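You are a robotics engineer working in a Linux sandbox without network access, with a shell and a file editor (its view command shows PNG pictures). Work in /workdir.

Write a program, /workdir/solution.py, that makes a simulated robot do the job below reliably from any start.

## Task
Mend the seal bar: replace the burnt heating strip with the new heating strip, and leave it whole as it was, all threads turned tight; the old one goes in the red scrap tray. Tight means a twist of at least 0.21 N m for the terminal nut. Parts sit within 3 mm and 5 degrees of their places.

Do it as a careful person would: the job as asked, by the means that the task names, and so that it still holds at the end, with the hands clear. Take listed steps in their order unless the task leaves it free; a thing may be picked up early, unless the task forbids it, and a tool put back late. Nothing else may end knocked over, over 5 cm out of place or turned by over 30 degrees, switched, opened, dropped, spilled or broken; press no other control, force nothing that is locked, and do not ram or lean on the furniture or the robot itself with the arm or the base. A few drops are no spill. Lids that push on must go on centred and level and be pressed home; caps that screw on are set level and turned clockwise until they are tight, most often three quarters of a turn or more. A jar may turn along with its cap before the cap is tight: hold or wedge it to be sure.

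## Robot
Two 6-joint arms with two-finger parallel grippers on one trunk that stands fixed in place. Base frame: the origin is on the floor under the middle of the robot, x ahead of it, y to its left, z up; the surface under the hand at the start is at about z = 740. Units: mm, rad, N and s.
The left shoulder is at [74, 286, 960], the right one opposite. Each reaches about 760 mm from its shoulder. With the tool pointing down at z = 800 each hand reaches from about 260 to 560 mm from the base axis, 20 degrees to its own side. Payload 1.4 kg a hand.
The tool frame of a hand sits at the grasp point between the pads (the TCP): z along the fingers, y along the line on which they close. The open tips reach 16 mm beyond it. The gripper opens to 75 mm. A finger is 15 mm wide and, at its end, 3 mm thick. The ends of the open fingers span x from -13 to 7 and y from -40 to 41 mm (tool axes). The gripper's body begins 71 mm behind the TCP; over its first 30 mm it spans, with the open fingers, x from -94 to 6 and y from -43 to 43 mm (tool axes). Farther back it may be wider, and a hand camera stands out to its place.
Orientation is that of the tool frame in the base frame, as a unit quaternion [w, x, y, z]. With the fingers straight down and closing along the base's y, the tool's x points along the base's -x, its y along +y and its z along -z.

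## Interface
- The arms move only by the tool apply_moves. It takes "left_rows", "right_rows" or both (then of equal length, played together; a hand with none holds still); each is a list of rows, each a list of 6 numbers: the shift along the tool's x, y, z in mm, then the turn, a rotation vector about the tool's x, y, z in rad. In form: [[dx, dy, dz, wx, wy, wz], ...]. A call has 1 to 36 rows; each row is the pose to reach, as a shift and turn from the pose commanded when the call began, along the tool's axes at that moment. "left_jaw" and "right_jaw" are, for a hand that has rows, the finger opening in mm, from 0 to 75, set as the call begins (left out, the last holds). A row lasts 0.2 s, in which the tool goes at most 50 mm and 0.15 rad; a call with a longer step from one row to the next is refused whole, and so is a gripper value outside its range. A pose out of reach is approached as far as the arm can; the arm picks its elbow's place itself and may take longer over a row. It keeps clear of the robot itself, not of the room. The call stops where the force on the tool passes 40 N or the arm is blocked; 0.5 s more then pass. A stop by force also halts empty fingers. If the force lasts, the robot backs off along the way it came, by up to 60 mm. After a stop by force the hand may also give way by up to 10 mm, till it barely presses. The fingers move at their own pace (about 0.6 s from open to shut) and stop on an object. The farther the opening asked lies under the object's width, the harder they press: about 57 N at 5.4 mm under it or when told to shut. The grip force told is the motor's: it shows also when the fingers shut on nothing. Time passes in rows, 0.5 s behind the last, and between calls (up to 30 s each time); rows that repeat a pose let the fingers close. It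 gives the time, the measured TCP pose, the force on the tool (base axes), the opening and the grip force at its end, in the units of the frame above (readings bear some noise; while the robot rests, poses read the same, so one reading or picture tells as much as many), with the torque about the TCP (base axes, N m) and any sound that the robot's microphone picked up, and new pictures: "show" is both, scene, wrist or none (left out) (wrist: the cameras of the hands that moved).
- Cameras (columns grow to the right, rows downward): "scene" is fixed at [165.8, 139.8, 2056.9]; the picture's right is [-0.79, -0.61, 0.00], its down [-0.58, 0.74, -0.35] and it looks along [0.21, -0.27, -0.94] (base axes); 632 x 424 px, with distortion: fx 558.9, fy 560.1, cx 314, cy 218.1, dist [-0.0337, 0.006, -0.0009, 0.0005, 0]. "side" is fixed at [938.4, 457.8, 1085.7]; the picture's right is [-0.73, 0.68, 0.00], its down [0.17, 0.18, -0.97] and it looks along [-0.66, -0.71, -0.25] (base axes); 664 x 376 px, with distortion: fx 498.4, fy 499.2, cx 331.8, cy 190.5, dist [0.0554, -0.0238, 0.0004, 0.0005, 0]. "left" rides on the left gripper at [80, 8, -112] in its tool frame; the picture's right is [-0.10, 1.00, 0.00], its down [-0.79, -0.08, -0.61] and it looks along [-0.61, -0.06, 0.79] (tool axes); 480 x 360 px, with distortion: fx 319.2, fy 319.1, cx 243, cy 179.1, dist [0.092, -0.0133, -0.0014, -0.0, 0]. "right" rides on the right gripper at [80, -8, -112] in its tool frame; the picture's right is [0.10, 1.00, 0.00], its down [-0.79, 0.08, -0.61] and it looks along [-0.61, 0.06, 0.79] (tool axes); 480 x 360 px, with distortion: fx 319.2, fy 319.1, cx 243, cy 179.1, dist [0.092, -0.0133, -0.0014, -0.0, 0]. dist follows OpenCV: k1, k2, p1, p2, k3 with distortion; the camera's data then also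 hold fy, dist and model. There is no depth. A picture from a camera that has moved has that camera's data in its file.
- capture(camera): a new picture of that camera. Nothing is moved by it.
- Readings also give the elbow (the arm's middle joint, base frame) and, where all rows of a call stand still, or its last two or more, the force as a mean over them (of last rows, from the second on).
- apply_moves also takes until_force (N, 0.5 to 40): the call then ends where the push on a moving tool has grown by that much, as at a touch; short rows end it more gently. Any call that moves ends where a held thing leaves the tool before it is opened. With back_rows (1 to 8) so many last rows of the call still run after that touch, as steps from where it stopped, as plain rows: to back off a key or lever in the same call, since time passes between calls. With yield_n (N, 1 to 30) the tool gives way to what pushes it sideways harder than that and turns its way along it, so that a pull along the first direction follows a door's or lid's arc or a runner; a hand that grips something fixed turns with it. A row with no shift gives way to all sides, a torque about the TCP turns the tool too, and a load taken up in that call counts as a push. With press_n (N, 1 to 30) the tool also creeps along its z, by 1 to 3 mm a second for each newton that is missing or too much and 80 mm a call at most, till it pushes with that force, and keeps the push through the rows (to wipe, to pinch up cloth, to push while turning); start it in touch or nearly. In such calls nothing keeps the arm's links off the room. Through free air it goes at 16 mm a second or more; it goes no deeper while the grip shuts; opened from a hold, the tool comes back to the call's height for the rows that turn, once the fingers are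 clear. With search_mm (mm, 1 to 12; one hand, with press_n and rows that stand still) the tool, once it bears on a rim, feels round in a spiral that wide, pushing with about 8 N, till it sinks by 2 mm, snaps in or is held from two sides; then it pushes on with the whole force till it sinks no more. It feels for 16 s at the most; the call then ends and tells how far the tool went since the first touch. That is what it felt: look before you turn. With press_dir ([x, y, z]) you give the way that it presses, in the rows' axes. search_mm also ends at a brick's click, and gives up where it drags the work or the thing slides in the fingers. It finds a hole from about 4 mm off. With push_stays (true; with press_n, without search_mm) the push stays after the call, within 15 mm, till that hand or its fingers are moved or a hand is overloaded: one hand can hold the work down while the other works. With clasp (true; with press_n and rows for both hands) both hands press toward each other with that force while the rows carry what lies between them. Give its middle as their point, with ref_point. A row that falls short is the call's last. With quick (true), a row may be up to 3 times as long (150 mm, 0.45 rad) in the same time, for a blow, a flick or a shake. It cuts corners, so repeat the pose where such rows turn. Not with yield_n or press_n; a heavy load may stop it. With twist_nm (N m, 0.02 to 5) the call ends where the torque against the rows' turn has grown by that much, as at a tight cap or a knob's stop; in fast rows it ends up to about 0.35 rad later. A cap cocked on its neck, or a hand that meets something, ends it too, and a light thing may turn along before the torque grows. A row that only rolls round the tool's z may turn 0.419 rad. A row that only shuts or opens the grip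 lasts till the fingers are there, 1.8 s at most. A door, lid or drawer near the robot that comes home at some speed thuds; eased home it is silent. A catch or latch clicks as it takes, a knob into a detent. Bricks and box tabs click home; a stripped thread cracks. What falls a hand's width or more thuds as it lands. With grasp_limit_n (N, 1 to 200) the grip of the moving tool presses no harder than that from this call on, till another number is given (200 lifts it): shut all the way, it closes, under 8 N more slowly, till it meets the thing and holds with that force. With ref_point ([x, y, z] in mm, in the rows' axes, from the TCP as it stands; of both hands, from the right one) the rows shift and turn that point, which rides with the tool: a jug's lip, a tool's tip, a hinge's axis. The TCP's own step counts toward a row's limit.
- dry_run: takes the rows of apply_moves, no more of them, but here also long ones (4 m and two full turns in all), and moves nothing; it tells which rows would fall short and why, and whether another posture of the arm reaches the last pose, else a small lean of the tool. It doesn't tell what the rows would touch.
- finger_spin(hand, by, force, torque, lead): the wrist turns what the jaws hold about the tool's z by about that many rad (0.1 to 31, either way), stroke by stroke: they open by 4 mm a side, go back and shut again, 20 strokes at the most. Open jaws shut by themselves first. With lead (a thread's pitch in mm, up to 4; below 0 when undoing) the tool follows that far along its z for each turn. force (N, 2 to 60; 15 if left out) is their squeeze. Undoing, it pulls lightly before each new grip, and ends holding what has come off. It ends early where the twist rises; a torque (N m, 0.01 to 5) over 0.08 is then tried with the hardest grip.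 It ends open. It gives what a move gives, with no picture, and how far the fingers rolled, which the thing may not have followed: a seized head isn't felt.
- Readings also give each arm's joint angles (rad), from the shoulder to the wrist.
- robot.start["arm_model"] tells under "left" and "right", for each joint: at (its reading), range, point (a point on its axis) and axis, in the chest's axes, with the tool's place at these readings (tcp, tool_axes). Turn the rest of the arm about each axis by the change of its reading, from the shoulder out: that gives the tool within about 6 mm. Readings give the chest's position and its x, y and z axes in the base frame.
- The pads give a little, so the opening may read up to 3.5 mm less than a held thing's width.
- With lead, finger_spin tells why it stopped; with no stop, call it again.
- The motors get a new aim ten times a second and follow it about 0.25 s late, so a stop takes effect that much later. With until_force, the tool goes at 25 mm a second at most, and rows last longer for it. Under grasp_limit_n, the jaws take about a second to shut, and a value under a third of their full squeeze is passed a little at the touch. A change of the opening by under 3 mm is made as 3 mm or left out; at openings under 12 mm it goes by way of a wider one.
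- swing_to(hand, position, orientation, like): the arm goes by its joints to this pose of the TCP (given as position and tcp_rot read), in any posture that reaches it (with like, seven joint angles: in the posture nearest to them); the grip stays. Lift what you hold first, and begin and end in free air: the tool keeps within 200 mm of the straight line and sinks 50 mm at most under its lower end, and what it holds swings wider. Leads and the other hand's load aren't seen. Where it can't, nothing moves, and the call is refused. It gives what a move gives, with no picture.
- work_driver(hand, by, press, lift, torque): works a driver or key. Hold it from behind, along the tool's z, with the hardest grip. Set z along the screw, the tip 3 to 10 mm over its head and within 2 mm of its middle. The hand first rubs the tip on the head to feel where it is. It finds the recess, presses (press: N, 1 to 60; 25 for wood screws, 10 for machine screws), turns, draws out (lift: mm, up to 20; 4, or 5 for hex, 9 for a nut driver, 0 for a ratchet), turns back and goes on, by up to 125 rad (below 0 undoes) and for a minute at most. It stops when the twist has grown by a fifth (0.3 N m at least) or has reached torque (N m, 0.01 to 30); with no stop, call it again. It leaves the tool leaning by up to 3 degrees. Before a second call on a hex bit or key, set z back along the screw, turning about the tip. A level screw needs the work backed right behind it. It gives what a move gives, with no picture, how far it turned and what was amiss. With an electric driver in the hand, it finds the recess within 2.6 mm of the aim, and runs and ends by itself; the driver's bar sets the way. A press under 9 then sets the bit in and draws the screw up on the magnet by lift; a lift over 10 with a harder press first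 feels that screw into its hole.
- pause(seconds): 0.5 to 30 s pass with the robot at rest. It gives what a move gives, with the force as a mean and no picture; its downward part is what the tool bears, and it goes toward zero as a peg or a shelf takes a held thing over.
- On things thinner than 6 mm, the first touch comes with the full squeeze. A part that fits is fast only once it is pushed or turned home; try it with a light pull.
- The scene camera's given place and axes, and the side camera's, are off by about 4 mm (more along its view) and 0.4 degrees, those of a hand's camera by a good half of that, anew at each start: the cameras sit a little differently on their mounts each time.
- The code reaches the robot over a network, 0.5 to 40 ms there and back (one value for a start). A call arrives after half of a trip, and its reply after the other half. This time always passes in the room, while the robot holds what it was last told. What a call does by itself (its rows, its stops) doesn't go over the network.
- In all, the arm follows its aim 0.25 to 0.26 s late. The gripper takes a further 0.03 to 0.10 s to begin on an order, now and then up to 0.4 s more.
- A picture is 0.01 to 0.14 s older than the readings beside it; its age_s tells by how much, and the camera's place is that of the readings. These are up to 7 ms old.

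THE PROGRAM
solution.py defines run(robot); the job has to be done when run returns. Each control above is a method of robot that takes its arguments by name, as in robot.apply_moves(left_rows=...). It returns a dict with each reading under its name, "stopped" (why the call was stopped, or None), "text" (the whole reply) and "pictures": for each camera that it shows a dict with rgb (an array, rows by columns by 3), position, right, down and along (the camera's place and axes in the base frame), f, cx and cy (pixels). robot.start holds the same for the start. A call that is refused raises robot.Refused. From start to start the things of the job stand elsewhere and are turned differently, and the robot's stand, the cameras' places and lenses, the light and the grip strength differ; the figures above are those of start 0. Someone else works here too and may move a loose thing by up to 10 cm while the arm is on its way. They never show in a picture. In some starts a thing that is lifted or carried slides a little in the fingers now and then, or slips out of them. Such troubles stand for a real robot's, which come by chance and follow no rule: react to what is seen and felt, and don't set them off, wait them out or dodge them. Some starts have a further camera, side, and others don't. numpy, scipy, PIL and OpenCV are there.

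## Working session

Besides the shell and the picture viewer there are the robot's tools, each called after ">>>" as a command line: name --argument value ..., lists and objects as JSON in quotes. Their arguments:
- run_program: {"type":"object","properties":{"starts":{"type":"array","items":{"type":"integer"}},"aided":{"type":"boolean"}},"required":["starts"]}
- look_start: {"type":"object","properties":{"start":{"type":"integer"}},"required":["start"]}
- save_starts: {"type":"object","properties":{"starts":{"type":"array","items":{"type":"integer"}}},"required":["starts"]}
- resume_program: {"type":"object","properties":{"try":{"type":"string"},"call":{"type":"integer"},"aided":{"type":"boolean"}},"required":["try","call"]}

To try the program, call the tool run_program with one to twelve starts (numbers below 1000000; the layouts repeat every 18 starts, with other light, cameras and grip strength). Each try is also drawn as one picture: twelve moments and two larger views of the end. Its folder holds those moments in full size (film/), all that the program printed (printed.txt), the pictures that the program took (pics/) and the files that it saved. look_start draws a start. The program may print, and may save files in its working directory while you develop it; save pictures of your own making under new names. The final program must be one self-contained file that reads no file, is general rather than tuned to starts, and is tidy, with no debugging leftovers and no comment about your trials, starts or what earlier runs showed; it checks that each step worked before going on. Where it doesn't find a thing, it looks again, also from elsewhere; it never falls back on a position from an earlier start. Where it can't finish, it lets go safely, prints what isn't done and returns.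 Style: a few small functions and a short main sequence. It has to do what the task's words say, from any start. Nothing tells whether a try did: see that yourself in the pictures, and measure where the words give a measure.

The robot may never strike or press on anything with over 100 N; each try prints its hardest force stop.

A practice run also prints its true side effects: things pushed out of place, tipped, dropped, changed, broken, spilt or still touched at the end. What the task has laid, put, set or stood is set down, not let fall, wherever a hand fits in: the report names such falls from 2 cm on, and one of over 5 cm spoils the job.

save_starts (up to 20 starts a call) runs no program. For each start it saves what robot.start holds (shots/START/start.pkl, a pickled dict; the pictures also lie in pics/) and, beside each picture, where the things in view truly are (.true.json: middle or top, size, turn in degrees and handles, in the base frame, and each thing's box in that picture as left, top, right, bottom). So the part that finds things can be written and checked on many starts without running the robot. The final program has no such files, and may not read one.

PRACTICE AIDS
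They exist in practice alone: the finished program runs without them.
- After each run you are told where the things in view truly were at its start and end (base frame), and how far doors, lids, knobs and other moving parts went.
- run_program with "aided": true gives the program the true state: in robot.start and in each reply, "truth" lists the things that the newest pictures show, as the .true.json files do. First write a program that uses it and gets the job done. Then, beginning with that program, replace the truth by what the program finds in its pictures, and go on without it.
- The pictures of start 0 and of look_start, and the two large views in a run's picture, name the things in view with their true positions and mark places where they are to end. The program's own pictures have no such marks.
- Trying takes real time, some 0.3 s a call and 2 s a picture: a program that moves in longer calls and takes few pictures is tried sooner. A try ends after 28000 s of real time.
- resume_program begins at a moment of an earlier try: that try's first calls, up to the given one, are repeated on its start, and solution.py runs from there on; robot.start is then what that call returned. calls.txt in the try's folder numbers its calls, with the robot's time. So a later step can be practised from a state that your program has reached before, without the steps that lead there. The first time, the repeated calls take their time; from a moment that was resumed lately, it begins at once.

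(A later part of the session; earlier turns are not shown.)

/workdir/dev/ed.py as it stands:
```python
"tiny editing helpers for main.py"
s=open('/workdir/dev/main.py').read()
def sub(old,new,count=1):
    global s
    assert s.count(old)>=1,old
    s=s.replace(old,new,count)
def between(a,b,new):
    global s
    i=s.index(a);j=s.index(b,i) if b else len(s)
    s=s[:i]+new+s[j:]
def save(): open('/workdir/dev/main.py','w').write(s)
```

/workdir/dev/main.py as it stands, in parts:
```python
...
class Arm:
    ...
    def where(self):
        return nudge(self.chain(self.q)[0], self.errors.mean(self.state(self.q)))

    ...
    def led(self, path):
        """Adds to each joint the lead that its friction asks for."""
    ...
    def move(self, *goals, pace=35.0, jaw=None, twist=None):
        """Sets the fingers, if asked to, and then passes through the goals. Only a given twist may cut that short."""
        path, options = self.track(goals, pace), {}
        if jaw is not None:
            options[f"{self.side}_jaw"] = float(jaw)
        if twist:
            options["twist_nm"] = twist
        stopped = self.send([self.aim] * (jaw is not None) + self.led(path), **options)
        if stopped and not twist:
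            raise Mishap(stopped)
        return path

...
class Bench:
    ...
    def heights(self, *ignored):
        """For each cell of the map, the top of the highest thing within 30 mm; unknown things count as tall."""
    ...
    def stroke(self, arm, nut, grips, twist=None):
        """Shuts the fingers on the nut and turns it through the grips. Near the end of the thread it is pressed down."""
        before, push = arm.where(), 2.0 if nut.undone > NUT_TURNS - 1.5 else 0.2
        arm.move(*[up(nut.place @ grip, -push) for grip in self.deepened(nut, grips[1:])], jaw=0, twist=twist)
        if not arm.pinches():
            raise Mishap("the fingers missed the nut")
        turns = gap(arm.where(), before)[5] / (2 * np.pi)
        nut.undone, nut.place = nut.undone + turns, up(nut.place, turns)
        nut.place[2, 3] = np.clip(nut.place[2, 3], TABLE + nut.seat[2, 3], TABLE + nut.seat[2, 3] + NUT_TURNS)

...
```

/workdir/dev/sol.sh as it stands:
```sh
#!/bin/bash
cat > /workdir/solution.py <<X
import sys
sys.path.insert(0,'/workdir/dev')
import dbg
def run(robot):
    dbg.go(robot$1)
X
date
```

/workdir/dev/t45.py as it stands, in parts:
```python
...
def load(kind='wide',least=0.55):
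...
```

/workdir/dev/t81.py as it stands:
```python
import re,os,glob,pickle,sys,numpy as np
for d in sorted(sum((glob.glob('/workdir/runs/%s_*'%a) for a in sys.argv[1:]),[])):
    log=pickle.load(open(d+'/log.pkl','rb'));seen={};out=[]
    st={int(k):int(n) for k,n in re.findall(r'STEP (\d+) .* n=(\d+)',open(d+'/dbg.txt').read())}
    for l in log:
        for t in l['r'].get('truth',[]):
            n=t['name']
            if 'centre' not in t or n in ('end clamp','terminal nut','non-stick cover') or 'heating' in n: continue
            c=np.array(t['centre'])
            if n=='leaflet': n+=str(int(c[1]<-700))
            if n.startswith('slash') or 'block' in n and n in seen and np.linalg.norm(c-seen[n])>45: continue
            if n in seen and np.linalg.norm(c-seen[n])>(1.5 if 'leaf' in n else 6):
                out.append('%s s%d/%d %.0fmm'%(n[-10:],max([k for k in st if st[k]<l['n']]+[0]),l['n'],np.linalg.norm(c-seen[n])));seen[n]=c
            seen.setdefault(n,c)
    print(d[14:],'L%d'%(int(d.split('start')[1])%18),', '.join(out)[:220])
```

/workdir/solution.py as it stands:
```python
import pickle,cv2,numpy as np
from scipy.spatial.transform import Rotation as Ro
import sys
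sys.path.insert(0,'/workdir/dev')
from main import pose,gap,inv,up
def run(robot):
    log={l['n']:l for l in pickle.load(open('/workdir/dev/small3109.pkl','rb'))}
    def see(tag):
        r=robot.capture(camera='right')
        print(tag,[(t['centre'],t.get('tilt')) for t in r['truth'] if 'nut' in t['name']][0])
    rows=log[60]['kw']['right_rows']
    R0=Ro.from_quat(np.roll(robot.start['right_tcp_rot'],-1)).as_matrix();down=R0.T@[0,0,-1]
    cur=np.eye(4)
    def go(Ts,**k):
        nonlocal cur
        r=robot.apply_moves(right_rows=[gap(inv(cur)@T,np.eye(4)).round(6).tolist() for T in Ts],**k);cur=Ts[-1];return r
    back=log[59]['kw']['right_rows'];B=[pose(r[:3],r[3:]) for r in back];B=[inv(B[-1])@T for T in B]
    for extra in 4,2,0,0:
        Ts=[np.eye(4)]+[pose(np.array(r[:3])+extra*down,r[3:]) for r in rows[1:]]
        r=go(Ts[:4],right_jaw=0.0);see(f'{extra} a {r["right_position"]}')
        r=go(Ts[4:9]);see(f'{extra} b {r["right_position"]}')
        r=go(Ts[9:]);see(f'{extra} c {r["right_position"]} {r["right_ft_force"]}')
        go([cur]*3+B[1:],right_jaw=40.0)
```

```bash
cd /workdir/dev && python - <<'E'
from ed import *
sub("[self.aim] * (jaw is not None) + self.led(path)","[self.aim] * (0 if jaw is None else 3) + self.led(path)")
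sub("arm.where(), 2.0 if nut.undone","arm.where(), 3.5 if nut.undone")
save()
E
for s in 3101 3102 3112 3104 3106 3108; do python story.py 067_start$s 0 5 | cut -c1-900; done
```

```text
067_start3101 
S0 
S1 DROP 84[390,-161,756 t180 .75|356,272,802 t0] TUMBLE 107[401,-176,754 t90 .78|356,272,802 t0] TUMBLE 127[388,-126,756 t180 .77|] TUMBLE 147[398,-166,754 t90 .77|356,272,802 t0] TUMBLE 167[390,-124,756 t180 .79|356,272,802 t0] TUMBLE 188[409,-195,754 t90 .78|356,272,802 t0] !188: lies the wrong way up 199[390,-206,754 t90 .62|356,272,802 t0] TUMBLE 225[479,-109,740 t0 .83|356,272,802 t0] 
S2 DROP !305:unseen<look 320[270,210,756 t180 .76|] TUMBLE 340[519,275,754 t90 .71|491,275,754 t90] TUMBLE 360[269,351,756 t180 .77|253,344,748 t180] TUMBLE !365:wn to the terminal nut 373[269,350,756 t180 .79|253,344,748 t180] TUMBLE 393[265,259,756 t180 .80|249,252,748 t180] TUMBLE 413[268,260,756 t180 .80|] TUMBLE 433[490,306,740 t0 .76|472,301,748 t0] 
S3 DROP 474[549,-62,740 t0 .89|356,265,787 t0] 
S4 DROP !511:unseen<look 522[372,278,793 t14a .79|356,265,800 t14] TUMBLE 542[264,252,740 t0 .75|251,252,747 t0]
067_start3102 
S0 
S1 DROP 115[548,-320,756 t180 .48|544,-313,748 t180] TUMBLE 136[338,-349,754 t90 .73|334,-332,754 t90] TUMBLE 156[308,-312,740 t0 .73|306,-303,748 t0] 
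S2 DROP 242[381,-378,756 t180 .53|] TUMBLE 263[314,-285,754 t90 .51|357,-333,748 t0] TUMBLE 283[300,-192,740 t0 .74|357,-333,748 t0] 
S3 DROP 323[626,-104,754 t180 .69|621,-101,747 t180] TUMBLE 344[302,-285,753 t90 .70|298,-270,759 t90] TUMBLE 364[304,-181,740 t0 .68|301,-177,747 t0] 
S4 DROP 400[424,-278,757 t90 .50|353,-389,747 t0] !403:unseen<examine 403[424,-294,758 t180 .46|353,-389,747 t0] !405:unseen<examine 416[430,-283,753 t90 .48|353,-389,747 t0] TUMBLE 437[313,-173,754 t180 .59|353,-389,747 t0] TUMBLE 457[299,-291,753 t90 .90|353,-389,747 t0] TUMBLE 477[300,-286,740 t0 .76|353,-389,747 t0]
067_start3106 
S0 
S1 DROP 84[419,-279,740 t0 .65|407,123,802 t0] 
S2 DROP 
S3 DROP 205[536,-196,740 t0 .87|406,115,787 t0] 
S4 DROP
067_start3108 
S0 
S1 DROP 
S2 DROP 160[485,187,740 t0 .69|476,186,748 t0] 
S3 DROP 204[563,-265,740 t0 .87|505,116,787 t0] 
S4 DROP 246[433,170,740 t0 .78|429,163,747 t0]Traceback (most recent call last):
  File "/workdir/dev/story.py", line 16, in <module>
    o='%s[%s t%.0f%s %s|%s]'%(w[1],','.join('%.0f'%float(x) for x in m[2].split()),math.degrees(math.acos(min(1,max(-1,float(m[4].split()[2])/100)))),'a'*bool(m[5]),m[1][1:],(','.join('%.0f'%float(x) for x in t[1].split(','))+' t'+t[3]) if t else '')
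                                                                     ~^^^
TypeError: 'NoneType' object is not subscriptable
Traceback (most recent call last):
  File "/workdir/dev/story.py", line 16, in <module>
    o='%s[%s t%.0f%s %s|%s]'%(w[1],','.join('%.0f'%float(x) for x in m[2].split()),math.degrees(math.acos(min(1,max(-1,float(m[4].split()[2])/100)))),'a'*bool(m[5]),m[1][1:],(','.join('%.0f'%float(x) for x in t[1].split(','))+' t'+t[3]) if t else '')
                                                                     ~^^^
TypeError: 'NoneType' object is not subscriptable
```

```bash
cd /workdir/dev && grep -E "tumble|^  pin|MISHAP|DROP|STEP" ../runs/067_start3101/dbg.txt | cut -c1-230 | head -60; sed -n '/def tumbles/,/def rub/p' main.py
```

```text
STEP 0 find the parts n=0 t=0
STEP 1 take off a nut n=9 t=0
  DROP terminal nut at [ 387.7 -112.8  823.2] -> [('terminal ', [356.0, 272.0, 802.0], -90.0, 0), ('terminal ', [374.0, -165.0, 748.0], 159.0, 180)]
  MISHAP 72 dropped travel<put<transfer<park
  pin 81  | terminal  0.74 0.0 -2.7 0.0 -0.3° [ 389.5 -161.8  755.7] yaw 164 z-axis [   0    0 -100]   {U62 T35 E50 D73} [('terminal ', [356.0, 272.0, 802.0], -90.0, 0), ('terminal ', [374.0, -165.0, 748.0], 159.0, 180), ('frame n
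  pin 84  | terminal  0.75 0.0 -1.5 0.0 -0.4° [ 389.5 -161.1  755.7] yaw 123 z-axis [   0    0 -100]   {U63 T41 E51 D73} [('terminal ', [356.0, 272.0, 802.0], -90.0, 0), ('terminal ', [374.0, -165.0, 748.0], 159.0, 180), ('frame n
  tumble right lean -30 -> 48 to [ 382.  -193.3  756.8] yaw -158 z-axis [ 90  37 -21]
  pin 105  | terminal  0.75 0.2 0.0 0.0 0.4° pitch -57.3 [ 399.4 -177.   753.8] yaw 25 z-axis [-91 -41   0]   {U41 T66 E75 D42} [('terminal ', [356.0, 272.0, 802.0], -90.0, 0), ('terminal ', [373.0, -187.0, 754.0], -66.0, 90)]
  pin 107  | terminal  0.78 0.8 -0.3 0.0 -2.3° pitch -57.3 [ 400.6 -176.3  753.8] yaw 16 z-axis [-91 -42   0]   {U61 T65 E78 D43} [('terminal ', [356.0, 272.0, 802.0], -90.0, 0), ('terminal ', [373.0, -187.0, 754.0], -66.0, 90)]
  tumble right lean 48 -> -30 to [ 389.2 -129.2  741.5] yaw 135 z-axis [-15  15  98]
  pin 125  | terminal  0.78 0.4 0.2 0.0 -0.9° [ 388.1 -126.   755.7] yaw 133 z-axis [   0    0 -100]   {U60 T46 E45 D78} []
  pin 127  | terminal  0.77 0.2 0.1 0.0 -0.4° [ 388.2 -125.9  755.7] yaw 32 z-axis [   0    0 -100]   {U56 T43 E38 D76} []
  tumble right lean -30 -> 48 to [ 382.  -193.3  756.8] yaw 112 z-axis [ 90  37 -21]
  pin 145  | terminal  0.79 0.4 0.1 0.0 -0.7° pitch -57.3 [ 397.9 -166.5  753.8] yaw 13 z-axis [-94 -34   0]   {U58 T64 E79 D47} [('terminal ', [356.0, 272.0, 802.0], -90.0, 0), ('terminal ', [370.0, -177.0, 754.0], -70.0, 90)]
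  pin 147  | terminal  0.77 0.5 -0.1 0.0 -1.6° pitch -57.3 [ 398.  -166.2  753.8] yaw 16 z-axis [-93 -36   0]   {U63 T66 E78 D40} [('terminal ', [356.0, 272.0, 802.0], -90.0, 0), ('terminal ', [370.0, -177.0, 754.0], -70.0, 90)]
  tumble right lean 32 -> -30 to [ 391.9 -131.9  743.2] yaw 135 z-axis [-33  33  89]
  pin 165  | terminal  0.80 0.2 0.1 0.0 0.0° [ 389.4 -124.2  755.7] yaw -25 z-axis [   0    0 -100]   {U61 T47 E41 D80} [('terminal ', [356.0, 272.0, 802.0], -90.0, 0), ('terminal ', [374.0, -130.0, 748.0], -65.0, 180)]
  pin 167  | terminal  0.79 0.2 0.1 0.0 0.3° [ 389.5 -124.2  755.7] yaw 177 z-axis [   0    0 -100]   {U58 T47 E39 D80} [('terminal ', [356.0, 272.0, 802.0], -90.0, 0), ('terminal ', [374.0, -130.0, 748.0], -65.0, 180)]
  tumble right lean -30 -> 48 to [ 382.  -193.3  756.8] yaw -74 z-axis [ 90  37 -21]
  pin 186  | terminal  0.78 0.3 0.4 0.0 1.3° pitch -57.3 [ 408.9 -195.2  753.8] yaw 26 z-axis [-94 -34   0]   {U59 T65 E78 D45} [('terminal ', [356.0, 272.0, 802.0], -90.0, 0), ('terminal ', [381.0, -205.0, 754.0], -71.0, 90)]
  pin 188  | terminal  0.78 0.2 0.6 0.0 2.3° pitch -57.3 [ 409.2 -195.1  753.8] yaw 26 z-axis [-94 -35   0]   {U58 T66 E77 D45} [('terminal ', [356.0, 272.0, 802.0], -90.0, 0), ('terminal ', [381.0, -205.0, 754.0], -71.0, 90)]
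  MISHAP 188 the terminal nut lies the wrong way up retrieve<park<take_off<persist
  pin 196  | terminal  0.67 -0.1 -2.7 0.0 0.0° pitch -57.3 [ 388.4 -206.1  753.8] yaw 15 z-axis [94 35  0]   {U29 T36 E68 D26} [('terminal ', [356.0, 272.0, 802.0], -90.0, 0), ('terminal ', [381.0, -205.0, 754.0], -71.0, 90)]
  pin 199  | terminal  0.62 -0.2 0.4 0.0 -0.4° pitch -57.3 [ 389.8 -205.8  753.9] yaw 15 z-axis [94 34  0]   {U31 T36 E62 D34} [('terminal ', [356.0, 272.0, 802.0], -90.0, 0), ('terminal ', [381.0, -205.0, 754.0], -71.0, 90)]
  tumble right lean -14 -> 48 to [ 477.2 -102.8  743.2] yaw 45 z-axis [33 33 89]
  pin 222  | terminal  0.81 0.8 -0.7 0.0 -0.2° [ 479.6 -110.5  740. ] yaw 85 z-axis [  0   0 100]   {U80 T46 E45 D62} [('terminal ', [356.0, 272.0, 802.0], -90.0, 0), ('terminal ', [462.0, -115.0, 748.0], -81.0, 0)]
  pin 225  | terminal  0.83 0.8 -0.1 0.0 0.5° [ 479.3 -108.9  740. ] yaw 106 z-axis [  0   0 100]   {U83 T45 E39 D62} [('terminal ', [356.0, 272.0, 802.0], -90.0, 0), ('terminal ', [462.0, -115.0, 748.0], -81.0, 0)]
STEP 2 take off a nut n=242 t=0
  DROP terminal nut at [368.5 278.9 836.5] -> []
  MISHAP 302 dropped take<transfer
  MISHAP 305 the terminal nut is not seen at its place pin<look<approach
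  pin 313  | terminal  0.64 -0.1 0.6 0.0 0.2° [270.6 218.2 755.7] yaw -37 z-axis [   0    0 -100]   {U56 T51 E45 D66} []
  pin 320  | terminal  0.76 -0.1 -0.5 0.0 0.1° [270.3 210.2 755.7] yaw 144 z-axis [   0    0 -100]   {U72 T47 E44 D77} []
  tumble left lean -30 -> 48 to [502.  293.3 756.8] yaw 61 z-axis [ 90 -37 -21]
  pin 338  | terminal  0.70 2.6 -0.3 0.0 -0.1° pitch -57.3 [519.1 275.3 753.8] yaw -36 z-axis [-86  50   0]   {U40 T54 E69 D36} [('terminal ', [491.0, 275.0, 754.0], -118.0, 90), ('terminal ', [403.0, -136.0, 748.0], -76.0, 0), ('
  pin 340  | terminal  0.71 1.7 -0.3 0.0 -0.7° pitch -57.3 [518.9 275.2 753.8] yaw -35 z-axis [-87  49   0]   {U40 T55 E71 D34} [('terminal ', [491.0, 275.0, 754.0], -118.0, 90), ('terminal ', [403.0, -136.0, 748.0], -76.0, 0), ('
  tumble left lean 48 -> -30 to [270.  351.1 741.5] yaw 90 z-axis [ 0 21 98]
  pin 358  | terminal  0.79 0.6 -0.3 -0.0 -0.3° [268.9 350.3 755.7] yaw 10 z-axis [   0    0 -100]   {U54 T55 E46 D79} [('terminal ', [253.0, 344.0, 748.0], 158.0, 180), ('terminal ', [403.0, -136.0, 748.0], -76.0, 0), ('frame nut
  pin 360  | terminal  0.77 0.6 -0.1 -0.0 1.5° [269.  350.8 755.7] yaw -127 z-axis [   0    0 -100]   {U53 T57 E43 D79} [('terminal ', [253.0, 344.0, 748.0], 158.0, 180), ('terminal ', [403.0, -136.0, 748.0], -76.0, 0), ('frame nu
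  tumble left lean 32 -> 32 to [510.  290.  755.7] yaw 127 z-axis [   0    0 -100]
  MISHAP 365 the fingers do not get down to the terminal nut approach<take<tumble<retrieve<park
  pin 371  | terminal  0.81 0.5 -0.0 0.0 1.7° [268.7 350.2 755.7] yaw -94 z-axis [   0    0 -100]   {U57 T55 E42 D81} [('terminal ', [253.0, 344.0, 748.0], 158.0, 180), ('terminal ', [403.0, -136.0, 748.0], -76.0, 0), ('frame nut'
  pin 373  | terminal  0.79 0.2 -0.1 -0.0 0.1° [269.1 350.4 755.7] yaw -134 z-axis [   0    0 -100]   {U62 T54 E46 D80} [('terminal ', [253.0, 344.0, 748.0], 158.0, 180), ('terminal ', [403.0, -136.0, 748.0], -76.0, 0), ('frame nu
  tumble left lean 17 -> -14 to [271.6 264.  760.6] yaw -176 z-axis [-20 -48 -86]
  pin 391  | terminal  0.82 0.2 -0.3 0.0 -0.6° [264.5 258.  755.7] yaw -57 z-axis [   0    0 -100]   {U59 T62 E46 D82} [('terminal ', [249.0, 252.0, 748.0], 119.0, 180), ('terminal ', [403.0, -136.0, 748.0], -76.0, 0), ('frame nut
  pin 393  | terminal  0.80 0.2 -0.1 0.0 0.2° [264.8 258.6 755.7] yaw 43 z-axis [   0    0 -100]   {U58 T63 E46 D80} [('terminal ', [249.0, 252.0, 748.0], 119.0, 180), ('terminal ', [403.0, -136.0, 748.0], -76.0, 0), ('frame nut',
  tumble left lean -14 -> 1 to [269.1 262.1 758.8] yaw 52 z-axis [ 10 -25 -96]
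  pin 411  | terminal  0.81 0.0 -0.3 0.0 -0.8° [268.8 259.7 755.7] yaw 170 z-axis [   0    0 -100]   {U58 T64 E52 D82} []
  pin 413  | terminal  0.80 0.1 0.2 -0.0 -0.9° [268.2 259.8 755.7] yaw 148 z-axis [   0    0 -100]   {U61 T57 E48 D81} []
  tumble left lean -30 -> 48 to [502.  293.3 756.8] yaw -119 z-axis [ 90 -37 -21]
  pin 431  | terminal  0.80 0.3 0.1 0.0 -0.1° [490.4 304.7 740. ] yaw 40 z-axis [  0   0 100]   {U80 T41 E34 D44} [('terminal ', [472.0, 301.0, 748.0], -79.0, 0), ('terminal ', [403.0, -136.0, 748.0], -76.0, 0), ('frame nut', [216
  pin 433  | terminal  0.76 0.3 -0.0 0.0 1.0° [490.2 306.3 740. ] yaw 103 z-axis [  0   0 100]   {U76 T45 E45 D53} [('terminal ', [472.0, 301.0, 748.0], -79.0, 0), ('terminal ', [403.0, -136.0, 748.0], -76.0, 0), ('frame nut', [21
STEP 3 take off a clamp n=449 t=0
  DROP end clamp at [ 457.9 -106.3  826.3] -> [('end clamp', [356.0, 265.0, 787.0], -89.0, 0), ('end clamp', [530.0, -76.0, 747.0], -99.0, 0)]
  MISHAP 465 dropped travel<put<transfer<park
  pin 471  | end clamp 0.89 1.1 -0.1 0.0 -0.3° [549.5 -61.7 739.7] yaw -99 z-axis [  0   0 100]   {U89 L40 R43 D73 E39} [('end clamp', [356.0, 265.0, 787.0], -89.0, 0), ('end clamp', [530.0, -76.0, 747.0], -99.0, 0)]
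  pin 474  | end clamp 0.89 0.9 -0.1 0.0 -0.4° [549.4 -62.4 739.7] yaw -99 z-axis [  0   0 100]   {U89 L37 R41 D75 E37} [('end clamp', [356.0, 265.0, 787.0], -89.0, 0), ('end clamp', [530.0, -76.0, 747.0], -99.0, 0)]
STEP 4 take off a clamp n=491 t=0
  DROP end clamp at [371.  277.6 812.8] -> [('end clamp', [356.0, 265.0, 800.0], -90.0, 14), ('end clamp', [460.0, -170.0, 747.0], -157.0, 0)]
  MISHAP 505 dropped take<transfer
    def tumbles(self, arm, part):
        """The ways in which an arm can move a fallen part and turn it towards upright by leaning the hand: their cost,
        the arm, the grip and the part's new pose. What is then left to do should be easy to do from the new spot."""
        heights, spots = self.heights(part), [T for T in self.spots(part) if norm((T - self.jig.place)[:2, 3]) < 420]
        efforts = np.array([[arm.effort(spot @ pinch((0, 0, 6), 0, tilt), heights) for spot in spots] for tilt in TILTS])
        easy = (efforts < 1.5).T.reshape(-1, 16, len(TILTS))
        scope = np.maximum(easy * (TILTS[-1] - TILTS), np.roll(easy, 8, 1) * (TILTS - TILTS[0])).max(2)
        efforts += [(norm((spot - self.jig.place)[:2, 3]) / 400) ** 4 for spot in spots]
        sides = [(part.place @ flat(yaw=k * np.pi / 6))[:3, 1] for k in range(0, 12, 1 if part in self.nuts else 3)]
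        for side, before in product([side for side in sides if spots and abs(side[2]) < 0.7], TILTS):
            T = pinch(carry(part.place, part.core) - (0, 0, 4), np.arctan2(-side[0], side[1]), before)
            cost = arm.effort(T, heights) + self.crowding(part, T) + 10 * abs(side[2]) + self.whim()
            for after, effort in zip(TILTS, efforts):
                turned = pinch((0, 0, 0), 0, after) @ inv(T) @ part.place
                x, y, z = turned[:3, 2]
                slant = np.arccos(min(z, 1) if z > 0.54 else 0 if z > -0.3 else -1)    # once it has settled
                left = np.maximum(0, slant - np.roll(scope, -round(np.arctan2(y, x) * 8 / np.pi), 1).ravel())
                costs = cost + effort + 2.5 * slant + 4 * left
                yield costs.min(), arm, inv(part.place) @ T, spots[costs.argmin()] @ turned

    def tumble(self, part):
        options = [option for arm in self.arms for option in self.tumbles(arm, part) if option[0] < np.inf]
        if not options:
            raise Mishap(f"neither arm can pick up the {part.name}")
        _, arm, grip, goal = min(options, key=lambda option: option[0])
        part.refuge = self.top, part.resting(goal, TABLE)
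        self.take(arm, part, grip)
        self.put(arm, *part.refuge)

    def rub(self, arm, part, grip, way):
```

```bash
cd /workdir/dev && sed -n '/    def look/,/    def use/p' main.py; sed -n '/    def approach/,/    def offset/p' main.py; python - <<'E'
import cv2,pickle,numpy as np
log={l['n']:l['r'] for l in pickle.load(open('/workdir/runs/067_start3101/log.pkl','rb'))}
ims=[]
for n in 105,107,340:
    a=cv2.resize(list(log[n]['pictures'].values())[0]['rgb'][...,::-1],None,fx=2,fy=2,interpolation=cv2.INTER_CUBIC);b=cv2.imread(f'/workdir/runs/067_start3101/ov_{n}.jpg')
    ims.append(np.vstack([a[100:520,270:690],b[100:520,270:690]]))
cv2.imwrite('/workdir/view/a.jpg',np.hstack(ims))
E
```

```text
    def look(self, arm, *targets):
        """Takes a picture by the hand, and by it corrects the arm, the bar, the targets and the load. Tells whether the
        bar was seen clearly."""
        arm.picture()
        firm = [part for part in self.mounted if part is self.bar or part in self.nuts and part not in targets]
        slack = [part for part in self.mounted if part not in firm and (part.tail or part not in targets)]
        clear = arm.orient([self.jig, *firm], slack, self.but(self.jig, *firm, *slack))
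        if not arm.errors.errors:
            raise Mishap(f"the {arm.side} hand does not see the jig")
        if clear:
            centred = self.jig.place @ inv(self.bar.place)    # the bar has a little play in its jig
            motion = arm.sight([part.moved(centred) for part in firm], self.but(*firm), loose(0.8, 0.3), 0, CLEAR)
            for part in self.mounted if motion is not None else []:
                part.place = motion @ centred @ part.place
        for part in targets:
            if part in self.clamps and part in self.mounted:
                swivels = [self.bar.place @ part.seat @ turn for turn in YAWS]
                part.place = self.likeliest(arm, part, self.doubt(part), swivels)[0]
            self.pin(arm, part, self.doubt(part), FAINT if part.fallen() else SEEN)
            if part in self.mounted:
                part.place[2, 3] = max(part.place[2, 3], TABLE + part.seat[2, 3])
        if arm.load:
            arm.sight_load(self.but(arm.load))
        return clear

    def doubt(self, part, mm=4):
        """How far a part may be from where it is thought to be."""
        if part in self.mounted and part in self.nuts:
            return leeway(0.5, 0.5, 2, 0, 0, 0)
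        axes = block_diag(flat(yaw=heading_of(part.place))[:3, :3], part.place[:3, :3])
        if part in self.mounted and part is self.cover:
            return axes @ leeway(6, 1.5, 0.1, 0, 0, 0.7) @ axes.T
        if part.astray:
            return axes @ leeway(mm, mm, mm / 2, 8, *((3, 1.5) if part.tail else (8, 8))) @ axes.T
        return loose(1.5 if part in self.mounted else mm, 10 if part in self.clamps + self.nuts else 0.7)

    def likeliest(self, arm, part, doubt, guesses):
        """The place near one of the guesses at which a part fits the hand's last picture best, and how well it does."""
        def tried(T):
            motion, share, _ = fit(arm.view, [part.at(T)], others, pose(T[:3, 3]), doubt)
            if part.tail:    # the more edges a guess explains, the better; it should neither float nor sink in
                share *= (Outline(arm.view, [part.at(motion @ T)], others).weight.sum() / 150) ** 0.3
                share -= np.clip(abs(self.hover(part, motion @ T)) / 35 - 0.05, 0, 0.25)
            return motion @ T, share - 0.03 * (part in self.mounted) * norm(gap(T, part.place)[3:])

        others = self.but(part) + arm.hand()
        return max(map(tried, guesses), key=lambda found: found[1])

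    def pin(self, arm, part, doubt, least):
        """Corrects the place of a part by the hand's last picture."""
        motion = arm.sight([part], self.but(part), doubt, 600, least)
        part.lost = motion is None
        if part.lost:
            raise Mishap(f"the {part.name} is not seen at its place")
        part.place = motion @ part.place

    def vantages(self, arms, part, points, away):
        """Arms and their poses for a look at one of some points of a part, the best first. It shows best from its side,
        except for the end of a long one."""
        heights, views = self.heights(), []
        for arm, p, heading, lean in product(arms, carry(part.place, points), np.linspace(-1.2, 1.2, 5), LEANS[:5]):
            T = pinch(p, arm.bearing(p) + heading, lean) @ flat(30, 0, -away)
            askance = lean ** 4 if part.tail else 1 - abs(T[:3, 1] @ part.place[:3, 0]) + abs(lean - 0.5)
            views.append((arm.strain(T, heights) + askance + 0.6 * (arm.aside is not None) + self.whim(), arm, T))
        return [(arm, T) for cost, arm, T in sorted(views, key=lambda view: view[0]) if cost < np.inf]

    def peer(self, part, points):
        """Looks from some way off at one of some points of a part. Gives the arm."""
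        for arm, T in self.vantages(self.arms, part, points, 100)[:3]:
            with suppress(Mishap):
                self.use(arm, T[:3, 3])
                arm.travel(T, jaw=45)
                self.look(arm)
                return arm
        raise Mishap(f"neither hand can look at the {part.name}")

    def hanging(self, part):
        """The ways in which a small part near a stud may hang aslant on its tip."""
        tips = [self.bar.place @ up(clamp.seat, STUD_TOP - 6 - clamp.seat[2, 3]) for clamp in self.clamps]
        slants = [flat(yaw=yaw) @ pose(turn=(roll, 0.65, 0)) for yaw, roll in product(np.linspace(-0.6, 0.6, 5), repeat=2)]
        return [tip @ slant for tip in tips for slant in slants if not part.tail and norm((tip - part.place)[:2, 3]) < 50]

    def examine(self, part):
        """Finds how a part lies that may have fallen over or onto something."""
        for least in SEEN, CLEAR if self.attempt < 3 else SEEN:
            arm = self.peer(part, [np.add(part.core, (0.85 * end * part.tail, 0, 0)) for end in ENDS])
            below = self.tops(carry(part.place, np.concatenate([solid.edges[:, 0] for solid in part.solids])), part)
            levels = np.unique(np.percentile(below, (10, 60, 97), method="nearest").round())
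            middle = flat(*carry(part.place, part.core)[:2], 0, heading_of(part.place))
            guesses = [part.resting(middle @ turn @ rest @ pose(-np.array(part.core)), z)
                       for turn, rest, z in product(YAWS[:1] if part.tail else YAWS, part.rests, levels)]
            last, part.astray = part.place, False
            part.place, level_share = self.likeliest(arm, part, self.doubt(part, 7), guesses)
            if levels.max() > TABLE:
                part.astray = True
                place, share = self.likeliest(arm, part, self.doubt(part, 7), [last, part.place, *guesses, *self.hanging(part)])
                part.astray = share > level_share + 0.08
                part.place = place if part.astray else part.place
            self.pin(arm, part, self.doubt(part, 7), least)

    def use(self, arm, p):
    def approach(self, arm, part, grip, margin=16):
        """Brings the fingers to the part, looking on the way. They are open by a margin more than its width."""
        self.use(arm, part.place[:3, 3])
        high, arm.width = up(part.place @ grip @ flat(z=-40), 20), part.width(grip)
        arm.travel(up(high, max(0, TABLE + CARRY + 15 - high[2, 3])), jaw=arm.width + margin)
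        self.look(arm, part)
        arm.goto(up(part.place @ grip, 18), pace=20)
        self.look(arm, part)
        goal = part.place @ grip
        arm.goto(goal, pace=6)
        sag = gap(goal, arm.where())[2]
        if sag > 3:    # a stretched arm may come to rest too low
            arm.move(up(goal, 18), up(goal, sag - 1.5), pace=6)
        if sag < -15:
            arm.rise()
            raise Mishap(f"the fingers do not get down to the {part.name}")

    def take(self, arm, part, grip):
        self.approach(arm, part, grip, 10 if part.tail and self.crowding(part, part.place @ grip) > 1 else 16)
        arm.move(jaw=0)
        part.lost = not arm.pinches()
        if part.lost:
            raise Mishap(f"the fingers missed the {part.name}")
        offset = gap(inv(arm.where()) @ part.place @ grip, np.eye(4)) * [1, 0, 1, 0, 1, 0]
        arm.hold = arm.gripped = nudge(np.eye(4), offset) @ inv(grip)
        arm.load, part.lay = part, part.place
        self.mounted = [other for other in self.mounted if other is not part]
        arm.rise(pace=7)
        self.look(arm)

    def let_go(self, arm, part):
        """Opens the fingers and looks whether the part stays at its place, or how it has tipped."""
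        arm.move(arm.where())
        arm.move(up(arm.where(), 25), pace=10, jaw=arm.width + 16)
        if part.fallen():
            self.examine(part)
        else:
            self.look(arm, part)

    def put(self, arm, support, place):
        """Sets the load down at a place on the support. What has to end under the beam is slid there, tail first."""
        def over(height, slid=1.0):
            return arm.holding(support.place @ place, height, (way * (1 - slid), 0), 25 * (way > 0 and height > 10))

        goal = support.place @ place
        way = max(0, BEAM[0] + 15 - carry(goal, (-arm.load.tail, 0, 0))[0]) / max(goal[0, 0], 0.5)
        arm.travel(over(CARRY - 5, 0))
        arm.goto(over(30, 0), pace=20)
        self.look(arm, *([support] if support is self.tray and way < 60 else []))    # from farther ahead it is out of view
        arm.goto(over(16, 0), over(16), pace=15)
        arm.move(over(10), over(-4), pace=3)
        if norm(gap(arm.where(), over(0))[:3]) > 45:
            part, heights = arm.load, self.heights(arm.load)
            spot = min(self.spots(part), key=lambda T: arm.effort(arm.holding(T), heights) + self.whim(), default=part.lay)
            part.refuge = self.top, spot
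            raise Mishap(f"the {part.name} has not got to its place")
        self.let_go(arm, arm.unload(support.place @ place))

    def offset(self, part, seat):
```

View /workdir/view/a.jpg

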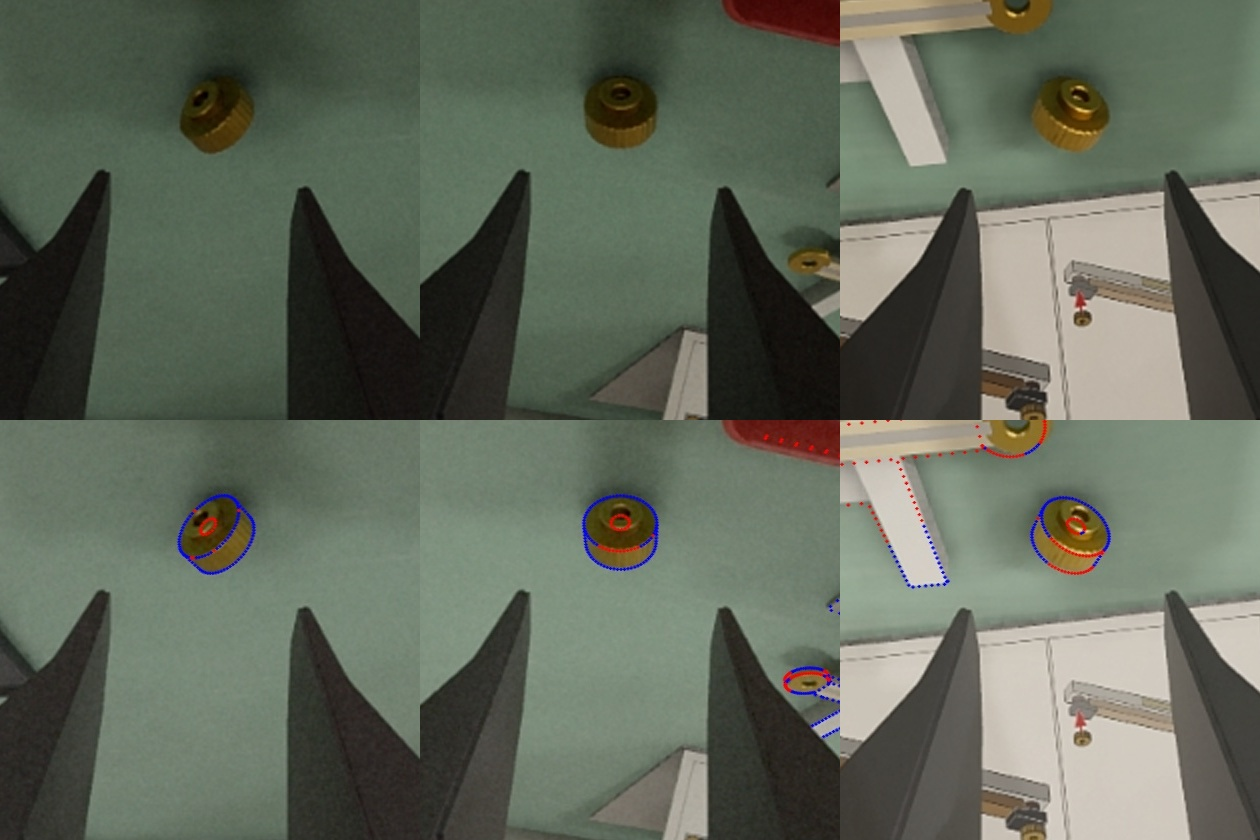

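```bash
cd /workdir/dev && python - <<'E'
from ed import *
sub("""        heights, views = self.heights(), []
        for arm, p, heading, lean""","""        heights, axis, views = self.heights(), part.place[:3, 2 if part in self.nuts else 0], []
        for arm, p, heading, lean""")
sub("1 - abs(T[:3, 1] @ part.place[:3, 0]) + abs(lean - 0.5)","2 - 2 * abs(T[:3, 1] @ axis) + abs(lean - 0.5)")
save()
E
sed -n '/^class Bench/,/def heights/p' main.py; grep -E "tumble|^  pin|MISHAP|DROP|STEP" ../runs/067_start3112/dbg.txt | sed 's/\[(.*//' | cut -c1-200 | head -70
```

```text
class Bench:
    """What is on the bench, and what the arms can do with it."""

    def __init__(self, robot):
        self.robot, self.arms = robot, [Arm(robot, "left", 0.0), Arm(robot, "right", -1.45)]
        self.arms[1].other, self.arms[0].other = self.arms
        self.top, self.jig, self.bar = Part("bench top", [], np.eye(4)), Part("jig", JIG), Part("seal bar", BAR)
        self.tray, self.rest = Part("scrap tray", TRAY), Part("strip rest", REST)
        self.new = Part("new strip", NEW_STRIP, span=(338, 14, 4), grips=lengthwise([-134], -5),
                        spare=lengthwise([-50, 50, 134], -5), seat=flat(z=36), rims=(STUD_TOP, SHANK), tail=STUD)
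        self.old = Part("burnt strip", OLD_STRIP, span=(338, 14, 4), grips=lengthwise([-40, 40, 100], -4.5),
                        spare=lengthwise([-134, 134], -4.5), seat=flat(z=36), tail=STUD)
        self.cover = Part("cover", COVER, falls=[(90, 0), (-90, 0), (180, 0)], span=(288, 22, 16), grips=lengthwise([-120], 4),
                          spare=lengthwise([-40, 40, 120], 4), core=(0, 0, 8), seat=flat(z=27), rims=[40], tail=144)
        self.clamps = [Part("end clamp", CLAMP, turns=1, falls=[(90, 0), (-90, 0), (180, 0), (0, -90)], span=(39, 26, 14),
                            grips=[((2, 0, 2), 0), ((2, 0, 2), np.pi)], core=(6.5, 0, 7),
                            spare=[((6.5, 0, 2), np.pi / 2), ((6.5, 0, 2), -np.pi / 2)],
                            seat=flat(end * STUD, 0, 40, np.pi * (end > 0)), rims=(STUD_TOP, SHANK)) for end in ENDS]
        self.nuts = [Part("terminal nut", NUT, turns=12, falls=[(0, 35), (0, 90), (0, 180)], span=(28, 28, 16),
                          grips=[((0, 0, 2.5), 0)], core=(0, 0, 10.5),
                          seat=flat(end * STUD, 0, SHANK), rims=[STUD_TOP]) for end in ENDS]
        self.mounted = [self.bar, self.old, self.cover, *self.clamps, *self.nuts]
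        self.parts, self.strange, self.at_first = [], np.zeros(MAP.shape[:2]), None
        self.attempt, self.dice = 0, np.random.default_rng(0)

    def but(self, *parts):
        return [part for part in self.parts if part not in parts]

    def whim(self):
        """A random cost that makes a step go another way after it has failed twice."""
        return 0.6 * max(0, self.attempt - 1) * self.dice.random()

    def heights(self, *ignored):
STEP 0 find the parts n=0 t=0
STEP 1 take off a nut n=9 t=0
  DROP terminal nut at [ 444.4 -248.2  825.1] -> []
  MISHAP 72 dropped travel<put<transfer<park
  MISHAP 80 the terminal nut is not seen at its place pin<examine<track_down<retrieve<park
  pin 80  [ 431.6 -204.9  748. ] yaw -39 z-axis [ 45 -36  82]   {U0 T79 E39 D57} {U0 T68 E62 D56} []
  pin 88  | terminal  0.64 0.1 0.2 -0.0 -0.0° [ 441.8 -202.9  759.7] yaw -126 z-axis [   0    0 -100]   {U0 T37 E33 D64} {U0 D68 T43 E67} []
  MISHAP 91 the terminal nut is not seen at its place pin<examine<track_down<retrieve<park
  pin 91  | terminal  0.15 [ 454.5 -199.5  757.9] yaw 29 z-axis [-59 -80   0]   {U0 T9 E15 D0} {D0 E18 U0 T10} []
  pin 97  | terminal  0.60 0.1 0.2 0.0 0.1° [ 442.5 -203.4  759.7] yaw -46 z-axis [   0    0 -100]   {U0 T39 E34 D60} {U0 D66 T54 E65} []
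  MISHAP 100 the terminal nut is not seen at its place pin<examine<track_down<retrieve<park
  pin 100  [ 446.7 -185.1  753.3] yaw 73 z-axis [-32 -93 -18] astray  {U0 T30 E30 D0} {D0 T17 U0 E68} []
  MISHAP 105 the terminal nut is not seen at its place pin<look<approach
  MISHAP 113 the terminal nut is not seen at its place pin<examine<track_down<retrieve<park
  pin 113  | terminal  0.30 [ 436.7 -222.1  758.6] yaw -83 z-axis [-13  99  -9] astray  {U8 T19 E22 D0} {U0 E31 T30 D0} []
  pin 121  | terminal  0.67 0.0 0.1 0.0 -0.1° [ 442.1 -203.4  759.7] yaw -66 z-axis [   0    0 -100]   {U56 T45 E40 D68} {U67 D69 T65 E70} []
  pin 124  | terminal  0.51 -0.1 -0.4 0.0 4.0° pitch -57.3 [ 432.  -203.3  757.8] yaw -155 z-axis [92 39  0]   {U0 T0 E47 D0} {D0 E42 U0 T0} []
  tumble right lean 1 -> 48 to [ 325.2 -374.8  745.6] yaw 45 z-axis [48 48 73]
  MISHAP 135 the fingers missed the terminal nut take<tumble<retrieve<park<take_off
  pin 142  | terminal  0.76 -0.2 -0.3 0.0 -0.3° [ 447.2 -214.   755.7] yaw 44 z-axis [   0    0 -100]   {U69 T45 E46 D76} 
  pin 144  | terminal  0.66 -0.1 0.1 0.0 -0.4° [ 445.9 -213.8  755.7] yaw -36 z-axis [   0    0 -100]   {U62 T33 E42 D65} 
  tumble right lean 48 -> -30 to [ 274.9 -455.1  756.8] yaw -52 z-axis [-69 -69 -21]
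  pin 163  | terminal  0.71 -0.0 0.3 0.0 -0.8° pitch -57.3 [ 252.  -465.8  753.9] yaw -137 z-axis [72 70  0]   {U43 T53 E71 D36} 
  pin 165  | terminal  0.74 -0.4 -0.7 0.0 -1.1° pitch -57.3 [ 255.7 -464.9  753.8] yaw -148 z-axis [74 67  0]   {U42 T62 E74 D31} 
  tumble right lean -30 -> 48 to [ 359.5 -429.8  741.5] yaw -22 z-axis [19 -8 98]
  pin 184  | terminal  0.65 0.2 -0.3 0.0 0.7° [ 368.8 -435.7  755.7] yaw 39 z-axis [   0    0 -100]   {U59 T43 E36 D66} 
  pin 186  | terminal  0.66 -0.5 0.2 0.0 0.0° [ 369.3 -435.2  755.7] yaw 119 z-axis [   0    0 -100]   {U65 T44 E39 D66} 
  tumble right lean 48 -> -30 to [ 274.9 -455.1  756.8] yaw 142 z-axis [-69 -69 -21]
  MISHAP 191 the fingers do not get down to the terminal nut approach<take<tumble<retrieve<park
  pin 197  | terminal  0.65 0.0 -0.1 0.0 -0.2° [ 368.2 -436.6  755.7] yaw 53 z-axis [   0    0 -100]   {U62 T41 E34 D66} 
  pin 199  | terminal  0.63 1.5 -0.7 0.0 0.3° [ 365.9 -433.4  740. ] yaw 114 z-axis [  0   0 100]   {U66 T42 E36 D66} 
  MISHAP 204 the terminal nut is not seen at its place pin<look<approach
  pin 211  | terminal  0.65 0.1 -0.3 0.0 -0.2° [ 401.3 -371.3  755.7] yaw -77 z-axis [   0    0 -100]   {U55 T39 E36 D65} []
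  pin 214  | terminal  0.70 0.1 0.0 0.0 -0.1° [ 401.6 -369.1  755.7] yaw -177 z-axis [   0    0 -100]   {U57 T42 E35 D70} []
  tumble right lean 48 -> -30 to [ 274.9 -455.1  756.8] yaw 155 z-axis [-69 -69 -21]
  pin 233  | terminal  0.54 -0.1 0.2 0.0 0.4° pitch -57.3 [ 280.7 -456.4  753.9] yaw -130 z-axis [-71 -70   0]   {U28 T31 E54 D24} 
  pin 235  | terminal  0.46 -0.0 0.2 0.0 1.4° pitch -57.3 [ 279.2 -454.7  753.8] yaw -126 z-axis [-69 -72   0]   {U23 T27 E48 D30} 
  tumble right lean 17 -> -30 to [ 297.8 -405.3  745.6] yaw 68 z-axis [26 63 73]
  pin 253  | terminal  0.74 0.1 -0.2 0.0 -0.5° [ 296.8 -407.3  740. ] yaw 87 z-axis [  0   0 100]   {U77 T47 E39 D52} 
  pin 255  | terminal  0.74 0.1 -0.0 0.0 -0.2° [ 295.9 -406.7  740. ] yaw -14 z-axis [  0   0 100]   {U74 T63 E39 D54} 
STEP 2 take off a nut n=271 t=0
  DROP terminal nut at [ 276.7 -333.9  829.3] -> 
  MISHAP 331 dropped travel<put<transfer<park
  pin 337  | terminal  0.71 0.4 -0.4 0.0 1.9° pitch -57.3 [ 275.6 -586.6  753.8] yaw -44 z-axis [-60  80   0]   {U32 T61 E72 D26} 
  pin 340  | terminal  0.68 0.1 -0.2 0.0 -0.9° pitch -57.3 [ 277.2 -584.9  753.8] yaw -65 z-axis [-52  86   0]   {U34 T55 E69 D30} 
  tumble right lean 17 -> -30 to [ 297.8 -435.3  745.6] yaw 68 z-axis [26 63 73]
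  pin 359  | terminal  0.68 0.1 -0.2 0.0 0.7° [ 298.2 -436.5  755.7] yaw -151 z-axis [   0    0 -100]   {U64 T44 E40 D68} 
  pin 361  | terminal  0.67 0.2 -0.3 0.0 0.9° [ 297.6 -437.1  755.7] yaw 29 z-axis [   0    0 -100]   {U55 T37 E34 D68} 
  tumble right lean 48 -> -30 to [ 274.9 -455.1  756.8] yaw 45 z-axis [-69 -69 -21]
  pin 379  | terminal  0.57 -0.1 0.2 0.0 1.2° pitch -57.3 [ 273.1 -452.3  753.8] yaw -131 z-axis [-75 -66   0]   {U28 T32 E57 D30} 
  pin 381  | terminal  0.58 0.0 0.0 0.0 0.6° pitch -57.3 [ 272.8 -453.   753.8] yaw -132 z-axis [-75 -66   0]   {U31 T33 E58 D30} 
  tumble right lean 17 -> -30 to [ 297.8 -435.3  745.6] yaw 68 z-axis [26 63 73]
  pin 399  | terminal  0.72 0.0 -0.2 -0.0 0.2° [ 294.6 -435.5  740. ] yaw 148 z-axis [  0   0 100]   {U75 T46 E41 D54} 
  pin 401  | terminal  0.67 -0.0 -0.4 0.0 -0.1° [ 293.7 -436.8  740. ] yaw -93 z-axis [  0   0 100]   {U68 T46 E39 D52} 
STEP 3 take off a clamp n=418 t=0
  DROP end clamp at [513.7 -66.3 828.1] -> 
  MISHAP 432 dropped travel<put<transfer<park
  pin 438  | end clamp 0.80 0.7 0.4 0.0 0.3° [647.5 -20.6 739.7] yaw 106 z-axis [  0   0 100]   {U80 L39 R37 D63 E23} 
  pin 441  | end clamp 0.78 0.5 0.3 0.0 -0.0° [647.9 -21.2 739.7] yaw 106 z-axis [  0   0 100]   {U78 L38 R36 D62 E23} 
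STEP 4 take off a clamp n=458 t=0
  DROP end clamp at [ 285.3 -430.3  824.5] -> 
  MISHAP 472 dropped travel<put<transfer<park
  pin 478  | end clamp 0.85 -0.1 -0.5 0.0 -0.7° [ 254.7 -412.7  752.8] yaw 21 z-axis [-35  94   0]   {U38 L67 R86 D45 E35} 
  pin 480  | end clamp 0.82 -0.0 -0.0 0.0 -0.4° [ 254.8 -412.   752.8] yaw 21 z-axis [-36  93   0]   {U48 L66 R82 D55 E53} 
  tumble right lean -14 -> -30 to [ 279.1 -490.1  752.2] yaw 135 z-axis [-68 -68  27]
  pin 498  | end clamp 0.79 0.3 0.2 -0.0 0.5° [ 275.7 -492.4  752.8] yaw 138 z-axis [-67 -74   0]   {U53 L70 R79 D48 E35} 
  pin 500  | end clamp 0.81 -0.1 -0.3 0.0 0.5° [ 273.4 -494.8  752.8] yaw 137 z-axis [-68 -73   0]   {U47 L73 R82 D48 E39} 
  tumble right lean -30 -> 48 to [ 362.7 -424.1  742.4] yaw -112 z-axis [19 -8 98]
  pin 519  | end clamp 0.86 -0.4 0.1 0.0 -0.3° [ 370.5 -426.8  739.7] yaw -112 z-axis [  0   0 100]   {U86 L50 R48 D70 E33} 
  pin 521  | end clamp 0.85 -0.3 0.1 0.0 -0.3° [ 370.3 -426.4  739.7] yaw -112 z-axis [  0   0 100]   {U86 L48 R47 D71 E26} 
```

```bash
cd /workdir/dev && python t81.py 067 2>&1 | cut -c1-250 | tail -30; sed -n '/tumble left lean 32 -> 32/,/MISHAP 365/p' ../runs/067_start3101/dbg.txt | cut -c1-220
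```

```text
067_start3100 L4 
067_start3101 L5 
067_start3102 L6 
067_start3104 L8 
067_start3106 L10 
067_start3108 L12 
067_start3109 L13 
067_start3112 L16 
  tumble left lean 32 -> 32 to [510.  290.  755.7] yaw 127 z-axis [   0    0 -100]
  !! 361  [('left hand out of reach, approached as far as the arm can', "row 2 (row 2: the arm would meet the robot's body; short by 4.0 mm and 0.14 rad)")]
  look 362  | jig 0.77/0.75 arm(0.1 0.0 0.0|-0.0 -0.0 0.0) | seal bar 0.80 -0.2 0.6 0.0 0.1° | terminal  0.79 -0.0 -0.0 0.0 1.3°
  !! 363  [('left hand out of reach, approached as far as the arm can', "row 1 (row 1: the arm would meet the robot's body; short by 7.0 mm and 0.14 rad)")]
  look 364  | jig 0.80/0.71 arm(0.0 -0.1 -0.1|-0.0 0.0 0.0) | seal bar 0.81 -0.1 0.7 0.0 0.1° | terminal  0.78 -0.1 -0.2 0.0 -1.7°
  !! 365  [('left hand out of reach, approached as far as the arm can', "row 1 (row 1: the arm would meet the robot's body; short by 5.0 mm and 0.087 rad)")]
    move 365 l (-32.7 11.2 102.5|-12.5 14.4 -80.6) F [-0.1 -0.1  0.5] M -0.06 jaw 43.5
  MISHAP 365 the fingers do not get down to the terminal nut approach<take<tumble<retrieve<park
```

```bash
cd /workdir/dev && ./sol.sh ",drops=(1,2),carried=1.0,until=3" && cat ../solution.py
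```

```text
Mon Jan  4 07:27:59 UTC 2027
import sys
sys.path.insert(0,'/workdir/dev')
import dbg
def run(robot):
    dbg.go(robot,drops=(1,2),carried=1.0,until=3)
```

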